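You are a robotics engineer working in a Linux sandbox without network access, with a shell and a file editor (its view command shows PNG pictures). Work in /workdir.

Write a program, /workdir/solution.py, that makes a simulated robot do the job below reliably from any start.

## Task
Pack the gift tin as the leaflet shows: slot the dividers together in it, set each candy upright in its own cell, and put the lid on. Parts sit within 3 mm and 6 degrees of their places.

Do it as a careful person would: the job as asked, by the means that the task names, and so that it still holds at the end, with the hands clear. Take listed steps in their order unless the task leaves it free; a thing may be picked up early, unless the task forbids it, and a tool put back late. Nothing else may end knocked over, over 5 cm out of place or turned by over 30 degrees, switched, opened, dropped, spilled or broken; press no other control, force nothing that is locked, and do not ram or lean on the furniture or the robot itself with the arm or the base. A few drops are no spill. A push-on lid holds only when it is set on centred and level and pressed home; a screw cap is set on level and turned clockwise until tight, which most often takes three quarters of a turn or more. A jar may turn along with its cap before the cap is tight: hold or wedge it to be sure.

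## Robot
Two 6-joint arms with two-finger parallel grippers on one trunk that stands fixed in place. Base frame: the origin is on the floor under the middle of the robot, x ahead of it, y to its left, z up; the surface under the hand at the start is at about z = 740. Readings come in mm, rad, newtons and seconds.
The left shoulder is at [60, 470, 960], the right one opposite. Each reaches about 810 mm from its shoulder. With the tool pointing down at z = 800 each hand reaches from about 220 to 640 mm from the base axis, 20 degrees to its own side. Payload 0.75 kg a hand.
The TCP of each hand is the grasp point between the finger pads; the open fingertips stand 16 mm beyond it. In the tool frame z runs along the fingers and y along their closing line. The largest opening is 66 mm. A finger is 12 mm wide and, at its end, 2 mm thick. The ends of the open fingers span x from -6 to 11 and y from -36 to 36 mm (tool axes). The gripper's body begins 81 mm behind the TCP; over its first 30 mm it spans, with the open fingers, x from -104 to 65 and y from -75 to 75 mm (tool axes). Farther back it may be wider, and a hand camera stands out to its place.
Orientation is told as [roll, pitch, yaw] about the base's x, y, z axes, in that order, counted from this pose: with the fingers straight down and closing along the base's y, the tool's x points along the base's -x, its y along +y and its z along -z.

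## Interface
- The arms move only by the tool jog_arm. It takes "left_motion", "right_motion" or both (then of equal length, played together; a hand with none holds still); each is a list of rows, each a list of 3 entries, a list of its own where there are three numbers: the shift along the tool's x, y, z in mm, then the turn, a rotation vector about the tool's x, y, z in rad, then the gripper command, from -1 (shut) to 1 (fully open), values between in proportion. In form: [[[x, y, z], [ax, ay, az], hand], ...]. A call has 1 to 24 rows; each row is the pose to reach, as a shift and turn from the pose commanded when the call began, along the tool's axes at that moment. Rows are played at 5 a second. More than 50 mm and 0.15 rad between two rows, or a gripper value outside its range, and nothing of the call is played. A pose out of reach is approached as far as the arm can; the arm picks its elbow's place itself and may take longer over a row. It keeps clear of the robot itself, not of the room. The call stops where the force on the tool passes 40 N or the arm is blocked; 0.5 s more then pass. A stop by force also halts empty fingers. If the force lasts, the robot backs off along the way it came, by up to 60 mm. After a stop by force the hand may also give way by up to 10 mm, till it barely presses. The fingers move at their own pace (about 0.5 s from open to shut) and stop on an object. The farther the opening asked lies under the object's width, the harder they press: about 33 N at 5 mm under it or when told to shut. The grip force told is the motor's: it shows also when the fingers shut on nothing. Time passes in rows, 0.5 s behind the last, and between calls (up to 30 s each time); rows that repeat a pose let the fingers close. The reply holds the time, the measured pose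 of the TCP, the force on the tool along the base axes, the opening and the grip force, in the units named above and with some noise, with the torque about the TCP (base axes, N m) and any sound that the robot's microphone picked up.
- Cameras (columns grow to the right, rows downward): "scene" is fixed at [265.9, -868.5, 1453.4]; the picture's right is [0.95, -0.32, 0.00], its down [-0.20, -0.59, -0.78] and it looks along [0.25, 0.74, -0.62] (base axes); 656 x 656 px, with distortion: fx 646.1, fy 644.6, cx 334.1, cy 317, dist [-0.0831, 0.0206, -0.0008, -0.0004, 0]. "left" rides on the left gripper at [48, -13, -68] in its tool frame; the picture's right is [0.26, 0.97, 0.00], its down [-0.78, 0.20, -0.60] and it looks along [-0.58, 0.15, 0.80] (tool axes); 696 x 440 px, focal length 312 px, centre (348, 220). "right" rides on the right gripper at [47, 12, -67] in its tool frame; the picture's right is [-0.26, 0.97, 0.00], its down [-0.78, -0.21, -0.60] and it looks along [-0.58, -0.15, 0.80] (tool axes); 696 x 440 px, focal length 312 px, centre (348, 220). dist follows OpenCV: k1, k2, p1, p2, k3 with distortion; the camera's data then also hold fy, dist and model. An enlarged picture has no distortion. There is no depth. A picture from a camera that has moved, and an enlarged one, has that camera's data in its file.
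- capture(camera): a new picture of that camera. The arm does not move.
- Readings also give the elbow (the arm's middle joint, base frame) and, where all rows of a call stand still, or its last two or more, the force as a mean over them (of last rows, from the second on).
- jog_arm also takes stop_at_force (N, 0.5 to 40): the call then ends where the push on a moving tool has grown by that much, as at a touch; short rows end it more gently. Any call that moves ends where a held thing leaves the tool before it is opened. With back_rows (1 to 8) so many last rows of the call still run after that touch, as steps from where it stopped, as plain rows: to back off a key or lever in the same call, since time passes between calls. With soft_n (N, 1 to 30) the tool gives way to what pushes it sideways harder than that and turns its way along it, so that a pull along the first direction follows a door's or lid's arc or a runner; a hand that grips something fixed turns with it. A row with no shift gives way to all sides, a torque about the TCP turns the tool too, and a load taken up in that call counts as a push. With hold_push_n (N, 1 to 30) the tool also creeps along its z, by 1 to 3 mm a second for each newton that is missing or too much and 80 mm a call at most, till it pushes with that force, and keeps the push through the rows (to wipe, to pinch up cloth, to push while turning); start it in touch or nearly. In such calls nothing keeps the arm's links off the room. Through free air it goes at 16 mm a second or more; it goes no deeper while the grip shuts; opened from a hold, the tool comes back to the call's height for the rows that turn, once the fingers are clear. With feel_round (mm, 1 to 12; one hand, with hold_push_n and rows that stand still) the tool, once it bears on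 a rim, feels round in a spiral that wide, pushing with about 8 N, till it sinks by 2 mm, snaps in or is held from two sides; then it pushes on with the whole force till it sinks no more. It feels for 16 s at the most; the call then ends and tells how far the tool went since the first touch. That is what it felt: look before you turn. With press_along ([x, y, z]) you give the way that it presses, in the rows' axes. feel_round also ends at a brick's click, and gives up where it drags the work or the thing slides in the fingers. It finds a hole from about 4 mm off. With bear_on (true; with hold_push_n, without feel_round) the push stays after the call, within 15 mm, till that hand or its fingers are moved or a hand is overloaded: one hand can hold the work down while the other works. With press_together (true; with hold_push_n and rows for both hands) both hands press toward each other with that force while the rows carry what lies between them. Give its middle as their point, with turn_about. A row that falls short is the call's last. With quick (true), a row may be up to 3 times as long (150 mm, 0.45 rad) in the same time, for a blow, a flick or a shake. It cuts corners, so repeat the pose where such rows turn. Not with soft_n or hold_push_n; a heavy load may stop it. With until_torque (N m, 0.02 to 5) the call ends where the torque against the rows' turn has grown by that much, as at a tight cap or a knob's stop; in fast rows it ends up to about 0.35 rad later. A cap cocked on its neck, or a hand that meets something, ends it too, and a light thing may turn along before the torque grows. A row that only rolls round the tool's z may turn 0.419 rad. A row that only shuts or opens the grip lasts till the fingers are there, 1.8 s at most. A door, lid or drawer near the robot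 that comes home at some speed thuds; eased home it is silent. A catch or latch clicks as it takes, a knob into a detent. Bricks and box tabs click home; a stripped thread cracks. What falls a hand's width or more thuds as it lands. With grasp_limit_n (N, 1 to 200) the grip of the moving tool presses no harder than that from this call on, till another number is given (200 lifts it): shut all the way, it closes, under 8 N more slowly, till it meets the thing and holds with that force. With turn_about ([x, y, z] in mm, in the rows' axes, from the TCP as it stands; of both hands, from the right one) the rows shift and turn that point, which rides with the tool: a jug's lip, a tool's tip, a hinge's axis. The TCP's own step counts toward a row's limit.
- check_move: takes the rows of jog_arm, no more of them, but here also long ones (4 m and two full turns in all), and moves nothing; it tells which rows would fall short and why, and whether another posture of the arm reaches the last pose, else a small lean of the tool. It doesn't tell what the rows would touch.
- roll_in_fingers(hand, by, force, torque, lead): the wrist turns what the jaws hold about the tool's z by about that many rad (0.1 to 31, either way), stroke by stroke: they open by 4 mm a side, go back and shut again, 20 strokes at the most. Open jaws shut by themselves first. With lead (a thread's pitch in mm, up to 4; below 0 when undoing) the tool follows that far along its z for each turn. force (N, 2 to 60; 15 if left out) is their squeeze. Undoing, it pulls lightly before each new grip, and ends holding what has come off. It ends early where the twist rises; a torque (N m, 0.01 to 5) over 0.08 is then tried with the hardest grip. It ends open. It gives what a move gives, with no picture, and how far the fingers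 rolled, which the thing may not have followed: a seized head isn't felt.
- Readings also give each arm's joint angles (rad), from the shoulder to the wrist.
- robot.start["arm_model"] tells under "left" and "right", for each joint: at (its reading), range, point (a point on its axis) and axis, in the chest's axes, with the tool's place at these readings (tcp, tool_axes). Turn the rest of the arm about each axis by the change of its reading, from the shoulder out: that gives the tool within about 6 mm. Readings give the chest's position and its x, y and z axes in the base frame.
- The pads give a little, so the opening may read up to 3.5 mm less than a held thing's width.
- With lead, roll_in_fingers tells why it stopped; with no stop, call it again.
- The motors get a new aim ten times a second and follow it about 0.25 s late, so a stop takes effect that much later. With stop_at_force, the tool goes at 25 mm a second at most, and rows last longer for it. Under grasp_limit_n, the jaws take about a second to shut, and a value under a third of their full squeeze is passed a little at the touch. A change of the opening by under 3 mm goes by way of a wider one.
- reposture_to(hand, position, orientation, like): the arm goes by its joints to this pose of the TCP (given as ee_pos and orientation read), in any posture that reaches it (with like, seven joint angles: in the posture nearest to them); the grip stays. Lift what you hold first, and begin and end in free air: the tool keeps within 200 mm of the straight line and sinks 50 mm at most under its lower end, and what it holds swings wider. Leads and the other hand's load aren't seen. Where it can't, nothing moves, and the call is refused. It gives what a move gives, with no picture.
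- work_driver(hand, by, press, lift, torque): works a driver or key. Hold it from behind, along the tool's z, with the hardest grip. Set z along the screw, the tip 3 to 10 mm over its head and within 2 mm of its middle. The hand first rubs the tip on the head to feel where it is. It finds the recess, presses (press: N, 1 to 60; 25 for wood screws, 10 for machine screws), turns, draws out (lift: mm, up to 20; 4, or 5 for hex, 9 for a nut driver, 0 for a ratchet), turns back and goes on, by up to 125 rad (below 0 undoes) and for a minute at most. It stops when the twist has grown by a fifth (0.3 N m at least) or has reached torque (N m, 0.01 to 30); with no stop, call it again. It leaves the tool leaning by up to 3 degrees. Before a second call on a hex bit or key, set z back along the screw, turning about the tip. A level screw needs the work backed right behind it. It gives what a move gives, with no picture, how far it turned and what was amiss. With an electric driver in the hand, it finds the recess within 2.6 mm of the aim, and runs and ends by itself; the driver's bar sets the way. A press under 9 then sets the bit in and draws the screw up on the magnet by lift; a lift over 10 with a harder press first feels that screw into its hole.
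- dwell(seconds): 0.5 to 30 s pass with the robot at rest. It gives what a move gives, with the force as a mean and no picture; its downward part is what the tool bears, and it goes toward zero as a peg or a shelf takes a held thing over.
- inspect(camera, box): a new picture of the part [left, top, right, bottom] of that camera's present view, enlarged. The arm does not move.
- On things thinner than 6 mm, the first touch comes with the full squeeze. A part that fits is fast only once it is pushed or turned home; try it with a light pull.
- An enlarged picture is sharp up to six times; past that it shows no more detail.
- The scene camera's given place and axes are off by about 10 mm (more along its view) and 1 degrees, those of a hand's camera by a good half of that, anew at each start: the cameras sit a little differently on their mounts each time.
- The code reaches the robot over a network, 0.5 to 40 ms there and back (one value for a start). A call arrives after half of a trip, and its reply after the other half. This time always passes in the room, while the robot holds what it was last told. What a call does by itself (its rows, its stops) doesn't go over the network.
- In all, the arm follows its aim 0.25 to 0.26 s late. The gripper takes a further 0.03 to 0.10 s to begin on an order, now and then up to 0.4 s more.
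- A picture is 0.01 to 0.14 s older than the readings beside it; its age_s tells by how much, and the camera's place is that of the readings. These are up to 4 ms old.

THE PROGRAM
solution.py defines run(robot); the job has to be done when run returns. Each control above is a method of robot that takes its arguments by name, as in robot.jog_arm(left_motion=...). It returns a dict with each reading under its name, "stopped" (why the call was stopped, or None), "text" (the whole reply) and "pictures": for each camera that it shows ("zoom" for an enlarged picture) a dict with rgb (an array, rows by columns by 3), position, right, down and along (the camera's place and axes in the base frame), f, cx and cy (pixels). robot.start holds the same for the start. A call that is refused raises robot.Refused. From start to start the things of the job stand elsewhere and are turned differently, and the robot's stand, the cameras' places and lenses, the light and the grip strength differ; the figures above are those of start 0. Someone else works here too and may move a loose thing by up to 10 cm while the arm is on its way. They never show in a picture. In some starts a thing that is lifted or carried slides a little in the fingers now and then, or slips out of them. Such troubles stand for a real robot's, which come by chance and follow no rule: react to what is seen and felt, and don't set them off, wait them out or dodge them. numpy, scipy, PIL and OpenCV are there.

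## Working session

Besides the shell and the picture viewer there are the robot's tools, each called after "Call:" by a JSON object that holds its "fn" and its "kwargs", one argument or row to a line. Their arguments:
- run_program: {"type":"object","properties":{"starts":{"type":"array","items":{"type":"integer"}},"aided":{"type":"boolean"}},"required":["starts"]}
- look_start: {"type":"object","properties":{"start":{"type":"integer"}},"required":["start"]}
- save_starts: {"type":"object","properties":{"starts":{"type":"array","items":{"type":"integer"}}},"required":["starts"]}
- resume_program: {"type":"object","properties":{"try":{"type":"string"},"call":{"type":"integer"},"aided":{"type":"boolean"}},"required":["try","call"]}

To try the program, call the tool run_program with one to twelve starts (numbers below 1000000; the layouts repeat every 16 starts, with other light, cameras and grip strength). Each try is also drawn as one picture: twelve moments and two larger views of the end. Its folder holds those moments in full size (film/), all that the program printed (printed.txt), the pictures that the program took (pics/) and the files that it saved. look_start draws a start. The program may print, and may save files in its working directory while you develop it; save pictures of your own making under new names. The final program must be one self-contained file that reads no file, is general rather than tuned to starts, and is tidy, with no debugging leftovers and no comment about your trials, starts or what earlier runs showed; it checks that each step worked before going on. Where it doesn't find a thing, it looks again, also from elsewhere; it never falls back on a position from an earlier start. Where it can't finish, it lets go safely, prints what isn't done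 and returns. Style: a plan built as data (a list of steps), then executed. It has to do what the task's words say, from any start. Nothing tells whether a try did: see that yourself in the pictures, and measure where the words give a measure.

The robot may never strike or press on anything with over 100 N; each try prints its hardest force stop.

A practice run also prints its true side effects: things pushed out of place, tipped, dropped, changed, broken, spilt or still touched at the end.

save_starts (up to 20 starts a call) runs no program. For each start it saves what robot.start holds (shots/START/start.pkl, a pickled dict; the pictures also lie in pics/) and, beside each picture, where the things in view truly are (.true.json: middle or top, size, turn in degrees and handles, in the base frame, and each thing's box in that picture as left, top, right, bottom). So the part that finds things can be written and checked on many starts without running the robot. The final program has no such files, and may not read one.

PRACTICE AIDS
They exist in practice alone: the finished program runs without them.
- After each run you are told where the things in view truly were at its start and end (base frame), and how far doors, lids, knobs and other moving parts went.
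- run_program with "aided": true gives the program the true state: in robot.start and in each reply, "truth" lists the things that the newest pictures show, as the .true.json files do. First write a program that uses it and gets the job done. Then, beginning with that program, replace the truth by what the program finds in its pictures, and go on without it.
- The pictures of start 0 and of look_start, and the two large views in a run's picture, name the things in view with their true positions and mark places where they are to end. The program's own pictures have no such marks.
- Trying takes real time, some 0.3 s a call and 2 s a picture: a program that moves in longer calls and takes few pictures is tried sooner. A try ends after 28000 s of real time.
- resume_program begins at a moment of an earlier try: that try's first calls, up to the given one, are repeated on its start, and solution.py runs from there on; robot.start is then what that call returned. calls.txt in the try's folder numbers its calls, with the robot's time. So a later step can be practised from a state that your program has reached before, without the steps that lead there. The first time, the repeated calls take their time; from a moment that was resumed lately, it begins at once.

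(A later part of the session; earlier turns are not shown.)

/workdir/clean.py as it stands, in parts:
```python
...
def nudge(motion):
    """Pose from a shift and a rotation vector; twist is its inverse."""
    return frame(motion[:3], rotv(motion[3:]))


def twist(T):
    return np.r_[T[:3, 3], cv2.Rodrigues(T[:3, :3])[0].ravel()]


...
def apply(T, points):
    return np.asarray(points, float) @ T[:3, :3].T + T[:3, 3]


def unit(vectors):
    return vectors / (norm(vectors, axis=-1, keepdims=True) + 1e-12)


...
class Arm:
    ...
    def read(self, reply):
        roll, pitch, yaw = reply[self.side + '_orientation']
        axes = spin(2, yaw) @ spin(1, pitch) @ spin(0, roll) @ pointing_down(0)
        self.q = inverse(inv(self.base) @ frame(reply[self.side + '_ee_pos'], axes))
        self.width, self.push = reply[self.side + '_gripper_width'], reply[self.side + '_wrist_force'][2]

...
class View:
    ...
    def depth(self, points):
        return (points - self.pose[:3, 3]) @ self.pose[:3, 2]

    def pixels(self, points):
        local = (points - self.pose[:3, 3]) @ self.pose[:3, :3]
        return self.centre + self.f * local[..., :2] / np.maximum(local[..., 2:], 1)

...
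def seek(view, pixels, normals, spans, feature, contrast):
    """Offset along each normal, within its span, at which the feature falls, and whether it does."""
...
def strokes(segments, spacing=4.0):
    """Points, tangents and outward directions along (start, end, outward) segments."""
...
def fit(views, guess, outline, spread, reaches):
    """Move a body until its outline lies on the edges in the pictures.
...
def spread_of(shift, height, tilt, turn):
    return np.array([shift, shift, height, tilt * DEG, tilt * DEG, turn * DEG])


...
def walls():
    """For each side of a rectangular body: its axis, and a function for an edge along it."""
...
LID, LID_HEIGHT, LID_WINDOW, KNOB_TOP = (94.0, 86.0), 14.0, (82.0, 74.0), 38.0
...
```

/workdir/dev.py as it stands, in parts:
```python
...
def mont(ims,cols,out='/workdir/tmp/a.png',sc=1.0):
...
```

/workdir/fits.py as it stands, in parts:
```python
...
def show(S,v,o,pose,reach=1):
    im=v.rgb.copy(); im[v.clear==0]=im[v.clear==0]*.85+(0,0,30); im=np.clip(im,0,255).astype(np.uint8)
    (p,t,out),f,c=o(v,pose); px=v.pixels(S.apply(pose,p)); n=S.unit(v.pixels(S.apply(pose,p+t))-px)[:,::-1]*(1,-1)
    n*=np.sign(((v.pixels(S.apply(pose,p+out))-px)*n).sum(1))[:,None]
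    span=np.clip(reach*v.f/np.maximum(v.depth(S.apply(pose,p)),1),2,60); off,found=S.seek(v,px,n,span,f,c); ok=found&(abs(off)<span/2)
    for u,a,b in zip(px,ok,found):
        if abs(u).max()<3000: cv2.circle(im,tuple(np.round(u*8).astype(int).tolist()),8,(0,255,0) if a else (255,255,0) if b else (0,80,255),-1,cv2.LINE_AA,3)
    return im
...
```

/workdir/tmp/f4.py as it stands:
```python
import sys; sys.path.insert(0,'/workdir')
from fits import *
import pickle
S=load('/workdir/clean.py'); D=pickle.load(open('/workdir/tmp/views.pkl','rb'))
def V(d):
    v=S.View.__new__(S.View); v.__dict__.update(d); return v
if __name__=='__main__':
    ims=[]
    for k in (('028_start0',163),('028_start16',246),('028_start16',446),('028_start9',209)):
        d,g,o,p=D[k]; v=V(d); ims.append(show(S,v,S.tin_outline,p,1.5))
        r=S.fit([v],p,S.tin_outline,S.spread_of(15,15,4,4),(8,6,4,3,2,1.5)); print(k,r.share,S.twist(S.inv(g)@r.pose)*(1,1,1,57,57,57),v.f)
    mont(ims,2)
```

View /workdir/tmp/a.png

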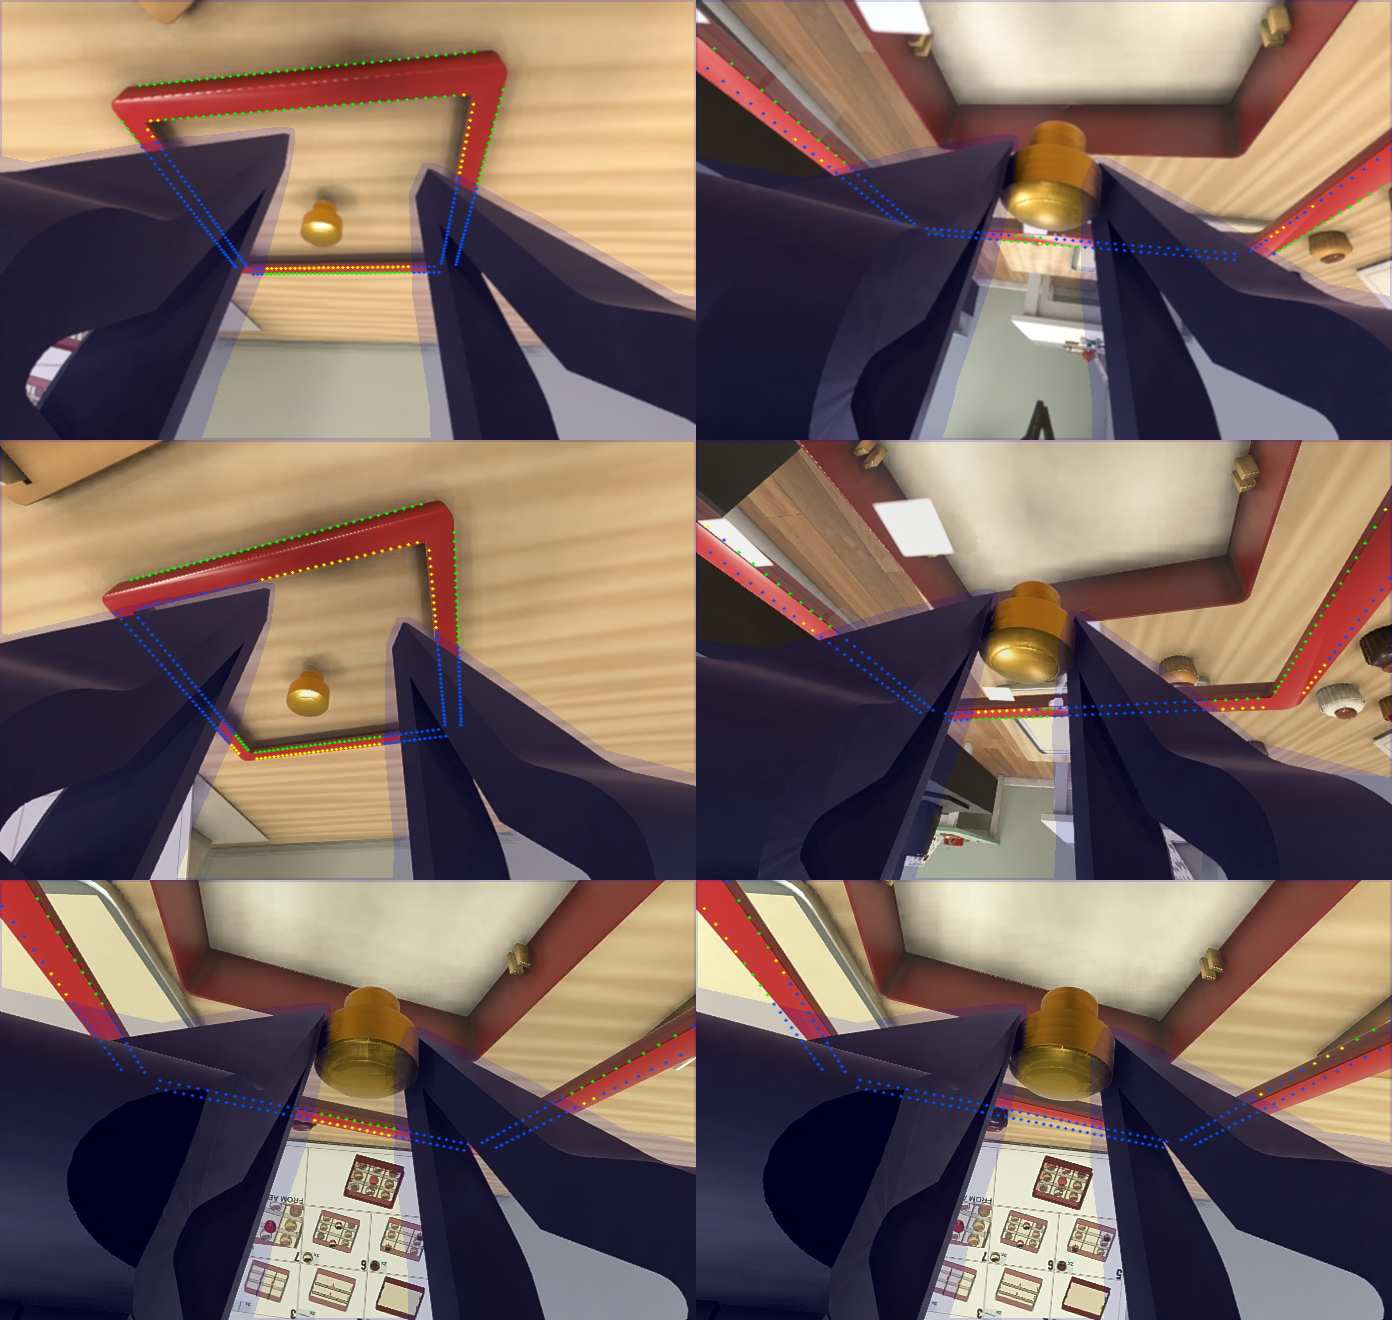

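```bash
cd /workdir && cat > tmp/h2.py <<'E'
import sys; sys.path.insert(0,'/workdir'); sys.path.insert(0,'/workdir/tmp')
from f4 import *
ims=[]
for k,box in ((('028_start2',141),(330,40,480,160)),(('028_start2',141),(200,250,350,340)),(('028_start2',155),(520,150,696,290)),(('028_start13',157),(0,0,200,160)),(('028_start13',143),(0,0,696,440)),(('028_start13',209),(0,0,696,440))):
    d,g,o,p=D[k]; v=V(d); im=np.clip(v.rgb,0,255).astype(np.uint8)[box[1]:box[3],box[0]:box[2]]
    s=min(696/im.shape[1],440/im.shape[0]); ims.append(cv2.resize(im,None,fx=s,fy=s,interpolation=cv2.INTER_CUBIC))
mont(ims,2)
E
python tmp/h2.py
```

```text
(no output)
```

View /workdir/tmp/a.png

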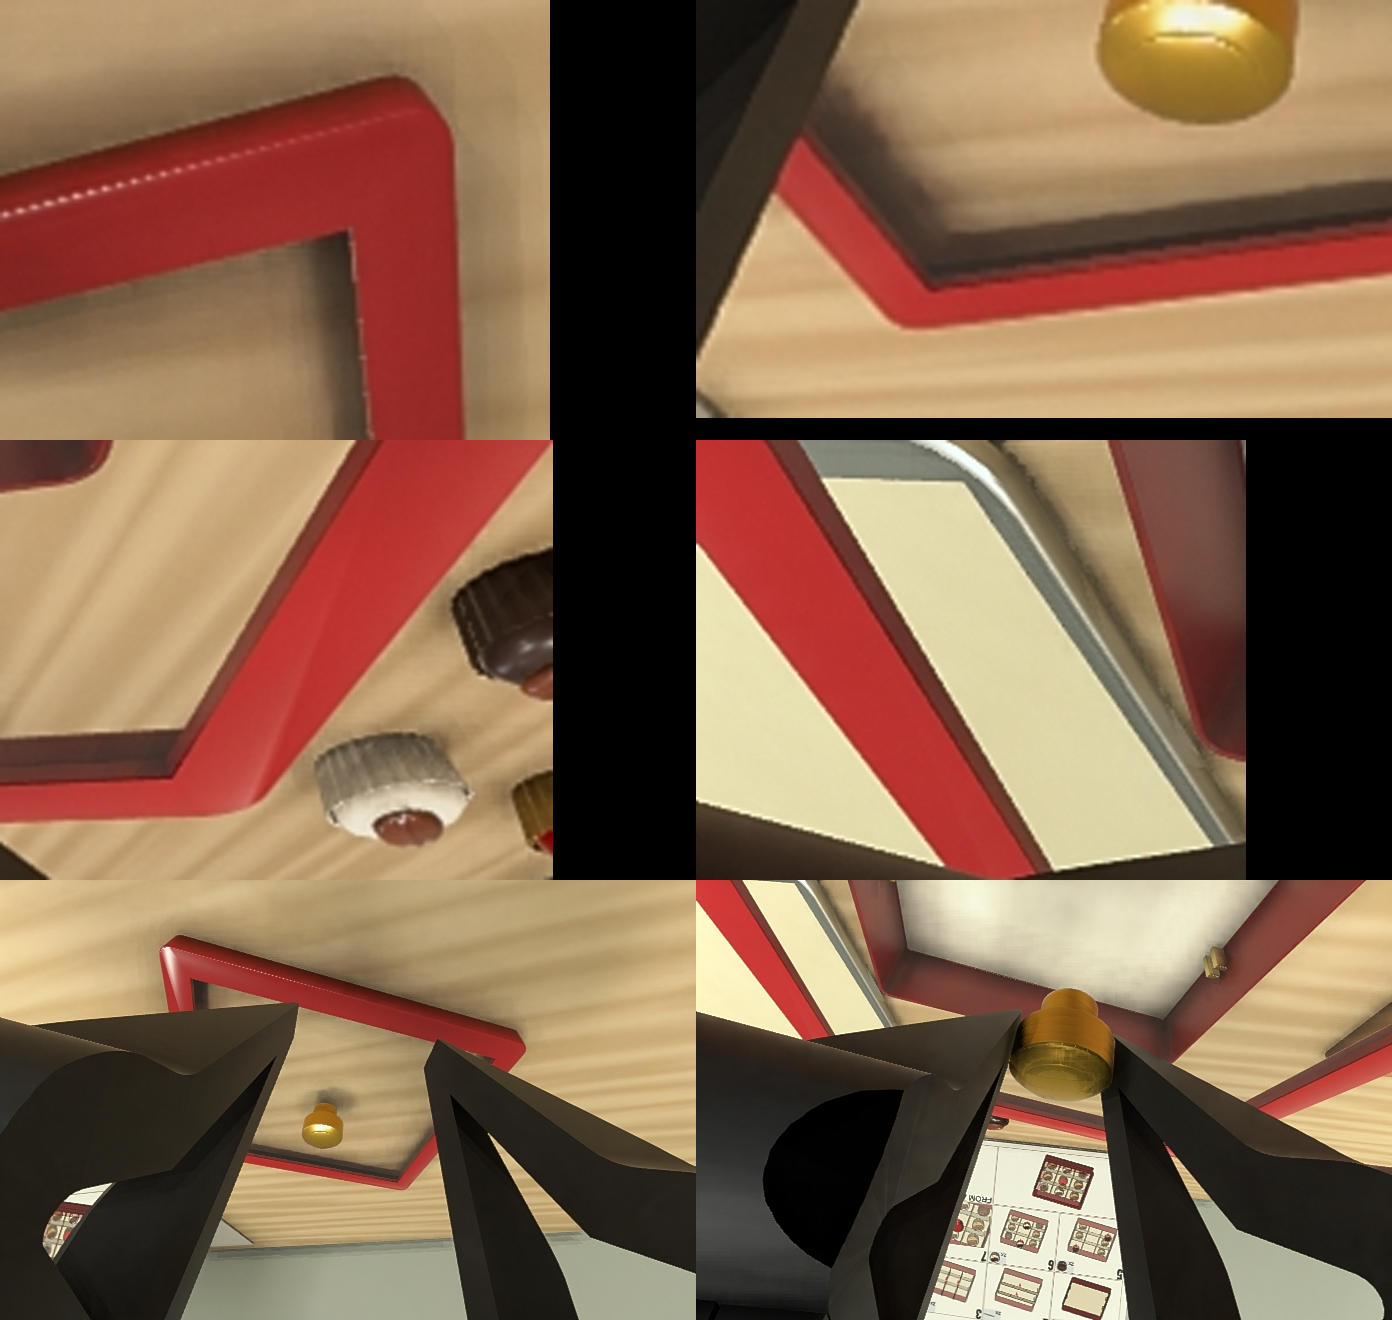

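```bash
cd /workdir && cat > tmp/h3.py <<'E'
import sys; sys.path.insert(0,'/workdir'); sys.path.insert(0,'/workdir/tmp')
from f4 import *
from scipy.optimize import least_squares
def scarlet(rgb): return (rgb[...,0]-rgb[...,1])/255
def mk(sh):
    do,r,dw,zw=sh
    def outline(view,pose):
        eye,seg=(S.inv(pose)@view.pose)[:3,3],[]
        for axis,sign,edge in S.walls():
            near=sign*eye[axis]>S.LID[axis]
            seg+=[edge(S.LID[axis]+do,0 if near else S.LID_HEIGHT-r,S.LID[1-axis]-12,1),edge(S.LID_WINDOW[axis]+dw,zw,S.LID_WINDOW[1-axis]-7,-1)]
        return S.strokes(seg),scarlet,0.1
    return outline
keys=[('028_start0',165),('028_start0',178),('028_start2',141),('028_start2',155),('028_start2',174),('028_start13',143),('028_start13',157),('028_start13',181),('028_start13',209)]
sh=np.array([0,1.5,-2,14.]); P=[D[k][3] for k in keys]; Vs=[V(D[k][0]) for k in keys]
for it,reach in enumerate((5,4,3,2,1.5,1,1)):
    M=[]
    for v,p in zip(Vs,P):
        (pts,t,out),f,c=mk(sh)(v,p); px=v.pixels(S.apply(p,pts)); n=S.unit(v.pixels(S.apply(p,pts+t))-px)[:,::-1]*(1,-1)
        n*=np.sign(((v.pixels(S.apply(p,pts+out))-px)*n).sum(1))[:,None]
        span=np.clip(reach*v.f/np.maximum(v.depth(S.apply(p,pts)),1),2,60); off,found=S.seek(v,px,n,span,f,c); M.append((px+off[:,None]*n,n,found))
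    def res(x):
        o=[]
        for i,(v,p,(e,n,fd)) in enumerate(zip(Vs,P,M)):
            pts=mk(x[:4])(v,p)[0][0]; q=p@S.nudge(x[4+6*i:10+6*i]); o.append(((v.pixels(S.apply(q,pts))-e)*n).sum(1)[fd])
            o.append(S.twist(S.inv(D[keys[i]][1])@q)/S.spread_of(8,3,3,3))
        o.append([(x[0])/0.3,(x[3]-14)/0.3])
        return np.concatenate(o)
    x=least_squares(res,np.r_[sh,np.zeros(6*len(keys))],loss='soft_l1',f_scale=.5).x; sh=x[:4]; P=[p@S.nudge(x[4+6*i:10+6*i]) for i,p in enumerate(P)]
    print(sh.round(2),np.median(abs(res(x))).round(2))
for k,p,v in zip(keys,P,Vs):
    r=S.fit([v],p,mk(sh),S.spread_of(2,2,3,3),(2,1)); print(k,(S.twist(S.inv(D[k][1])@p)*(1,1,1,57,57,57)).round(2),r.matched,round(r.share,2),(np.sqrt(np.diag(S.inv(r.information)))*(1,1,1,57,57,57)).round(2))
mont([show(S,v,mk(sh),p,1) for v,p in list(zip(Vs,P))[:8]],2,sc=0.8)
E
python tmp/h3.py
```

```text
[ 0.1   1.22 -0.81 13.05] 0.93
[ 0.1   1.23 -0.79 13.06] 0.15
[ 0.1   1.19 -0.78 13.09] 0.13
[ 0.11  1.2  -0.77 13.09] 0.11
[ 0.11  1.17 -0.76 13.11] 0.12
[ 0.12  1.22 -0.77 13.08] 0.14
[ 0.12  1.24 -0.78 13.06] 0.12
('028_start0', 165) [-1.11 -6.48 -0.15  0.25 -0.3   1.34] 155 0.91 [0.28 0.35 0.42 0.2  0.55 0.33]
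('028_start0', 178) [1.08 1.02 0.95 0.16 0.42 0.04] 70 0.95 [1.32 2.12 0.32 0.58 0.67 0.84]
('028_start2', 141) [ 0.3  -3.    2.02  0.25 -0.31 -0.6 ] 150 0.97 [0.27 0.59 1.   0.49 0.45 0.22]
('028_start2', 155) [ 0.43  0.96  2.97 -0.02  0.17 -0.25] 82 0.93 [0.61 2.48 0.27 0.86 0.42 0.76]
('028_start2', 174) [ 2.05 -5.94 -0.54  2.69  2.54 -0.36] 76 0.81 [0.49 3.35 0.46 0.87 0.44 0.85]
('028_start13', 143) [ 3.8  -3.15  1.68  0.26 -0.01 -1.02] 118 0.81 [0.49 0.62 0.72 0.27 0.56 0.37]
('028_start13', 157) [ 0.    0.01  2.73  0.35 -0.03 -0.15] 55 0.98 [1.29 2.41 0.3  0.87 0.72 1.24]
('028_start13', 181) [ 0.42  2.41  3.49  5.31 -1.13 -0.35] 57 0.98 [1.36 2.49 0.29 0.84 0.68 1.23]
('028_start13', 209) [ 0.91  0.86  3.66  2.12 -2.05 -0.  ] 55 1.0 [1.31 2.52 0.28 0.9  0.69 1.27]
```

View /workdir/tmp/a.png

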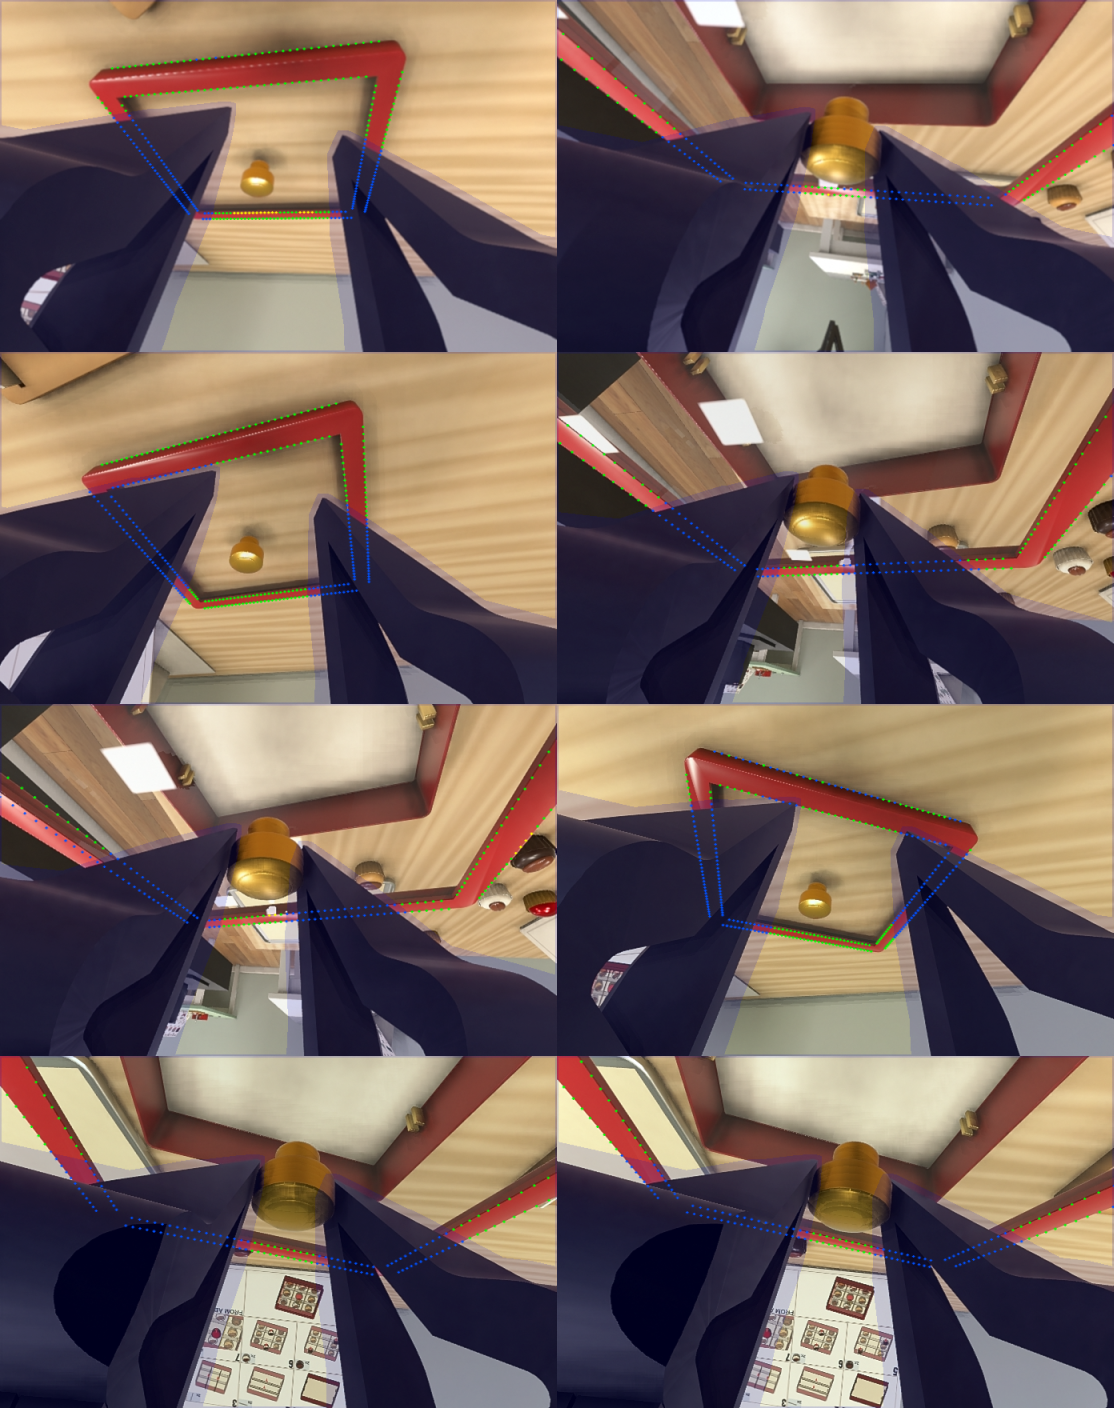

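```bash
cd /workdir && python - <<'E'
s=open('tmp/h3.py').read()
a=s.index('def scarlet'); b=s.index('keys=')
s=s[:a]+'''def scarlet(rgb): return np.maximum(rgb[...,0]-rgb[...,1],rgb[...,1]-rgb[...,2])/255
def mk(sh):
    do,r,dw,zw,rh,zh,rn,zn=sh
    def outline(view,pose):
        eye,seg=(S.inv(pose)@view.pose)[:3,3],[]
        for axis,sign,edge in S.walls():
            near=sign*eye[axis]>S.LID[axis]
            seg+=[edge(S.LID[axis]+do,0 if near else zw-r,S.LID[1-axis]-12,1),edge(S.LID_WINDOW[axis]+dw,zw,S.LID_WINDOW[1-axis]-7,-1)]
        a=np.arctan2(eye[1],eye[0])+np.radians(np.arange(-60,61,10)); out=np.column_stack([np.cos(a),np.sin(a),0*a]); t=np.cross((0,0,1),out)
        k=np.array([np.vstack([rn*out+(0,0,zn),-rh*out+(0,0,zh)]),np.vstack([t,t]),np.vstack([out,-out])])
        return np.concatenate([S.strokes(seg),k],1),scarlet,0.1
    return outline
'''+s[b:]
s=s.replace('np.array([0,1.5,-2,14.])','np.array([0,.3,-1,15.,12.5,37,8,14])').replace('x[:4]','x[:8]').replace('4+6*i:10+6*i','8+6*i:14+6*i').replace(',(x[3]-14)/0.3','').replace('spread_of(8,3,3,3)','spread_of(8,1.5,3,3)')
open('tmp/h4.py','w').write(s)
E
python tmp/h4.py
```

```text
[ 0.58  0.28 -0.3  13.33  2.16 44.17  7.46 12.64] 1.28
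[ 0.62  0.25 -0.21 13.4   6.26 44.24  7.7  12.73] 0.25
[ 0.66  0.29 -0.22 13.32 15.18 40.97  7.75 12.73] 0.19
[ 0.6   0.28 -0.25 13.35 62.   22.46  7.83 12.94] 0.15
[ 0.66  0.29 -0.23 13.3  90.51 12.12  7.69 12.73] 0.14
[ 0.65  0.29 -0.24 13.3  90.66 12.1   7.9  12.98] 0.13
[ 0.65  0.29 -0.24 13.28 91.02 11.95  7.87 12.94] 0.13
('028_start0', 165) [-1.37 -7.44 -1.15  0.3  -0.38  1.37] 170 0.89 [0.28 0.33 0.39 0.19 0.54 0.32]
('028_start0', 178) [ 0.32 -0.11  0.43  0.31  0.04  0.1 ] 78 0.86 [1.18 0.85 0.3  0.32 0.59 0.78]
('028_start2', 141) [-0.08 -3.88  0.83  0.28 -0.25 -0.62] 165 0.94 [0.25 0.42 0.67 0.36 0.41 0.2 ]
('028_start2', 155) [ 0.16  0.11  2.31  0.16  0.09 -0.08] 96 0.93 [0.4  0.48 0.25 0.22 0.22 0.4 ]
('028_start2', 174) [-1.18  1.86  3.37  2.85  2.71 -0.5 ] 91 0.89 [0.52 0.64 0.26 0.24 0.27 0.44]
('028_start13', 143) [ 3.85 -4.23  0.5   0.3  -0.1  -0.98] 127 0.76 [0.42 0.59 0.65 0.25 0.5  0.34]
('028_start13', 157) [ 0.11  0.15  2.1   0.19 -0.03 -0.14] 69 0.95 [0.55 0.45 0.24 0.25 0.33 1.16]
('028_start13', 181) [ 0.62  2.57  2.91  5.16 -1.1  -0.32] 70 0.95 [0.47 0.47 0.23 0.24 0.27 1.18]
('028_start13', 209) [ 1.11  1.06  3.06  1.94 -2.01  0.06] 68 0.94 [0.51 0.47 0.24 0.25 0.29 1.21]
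```

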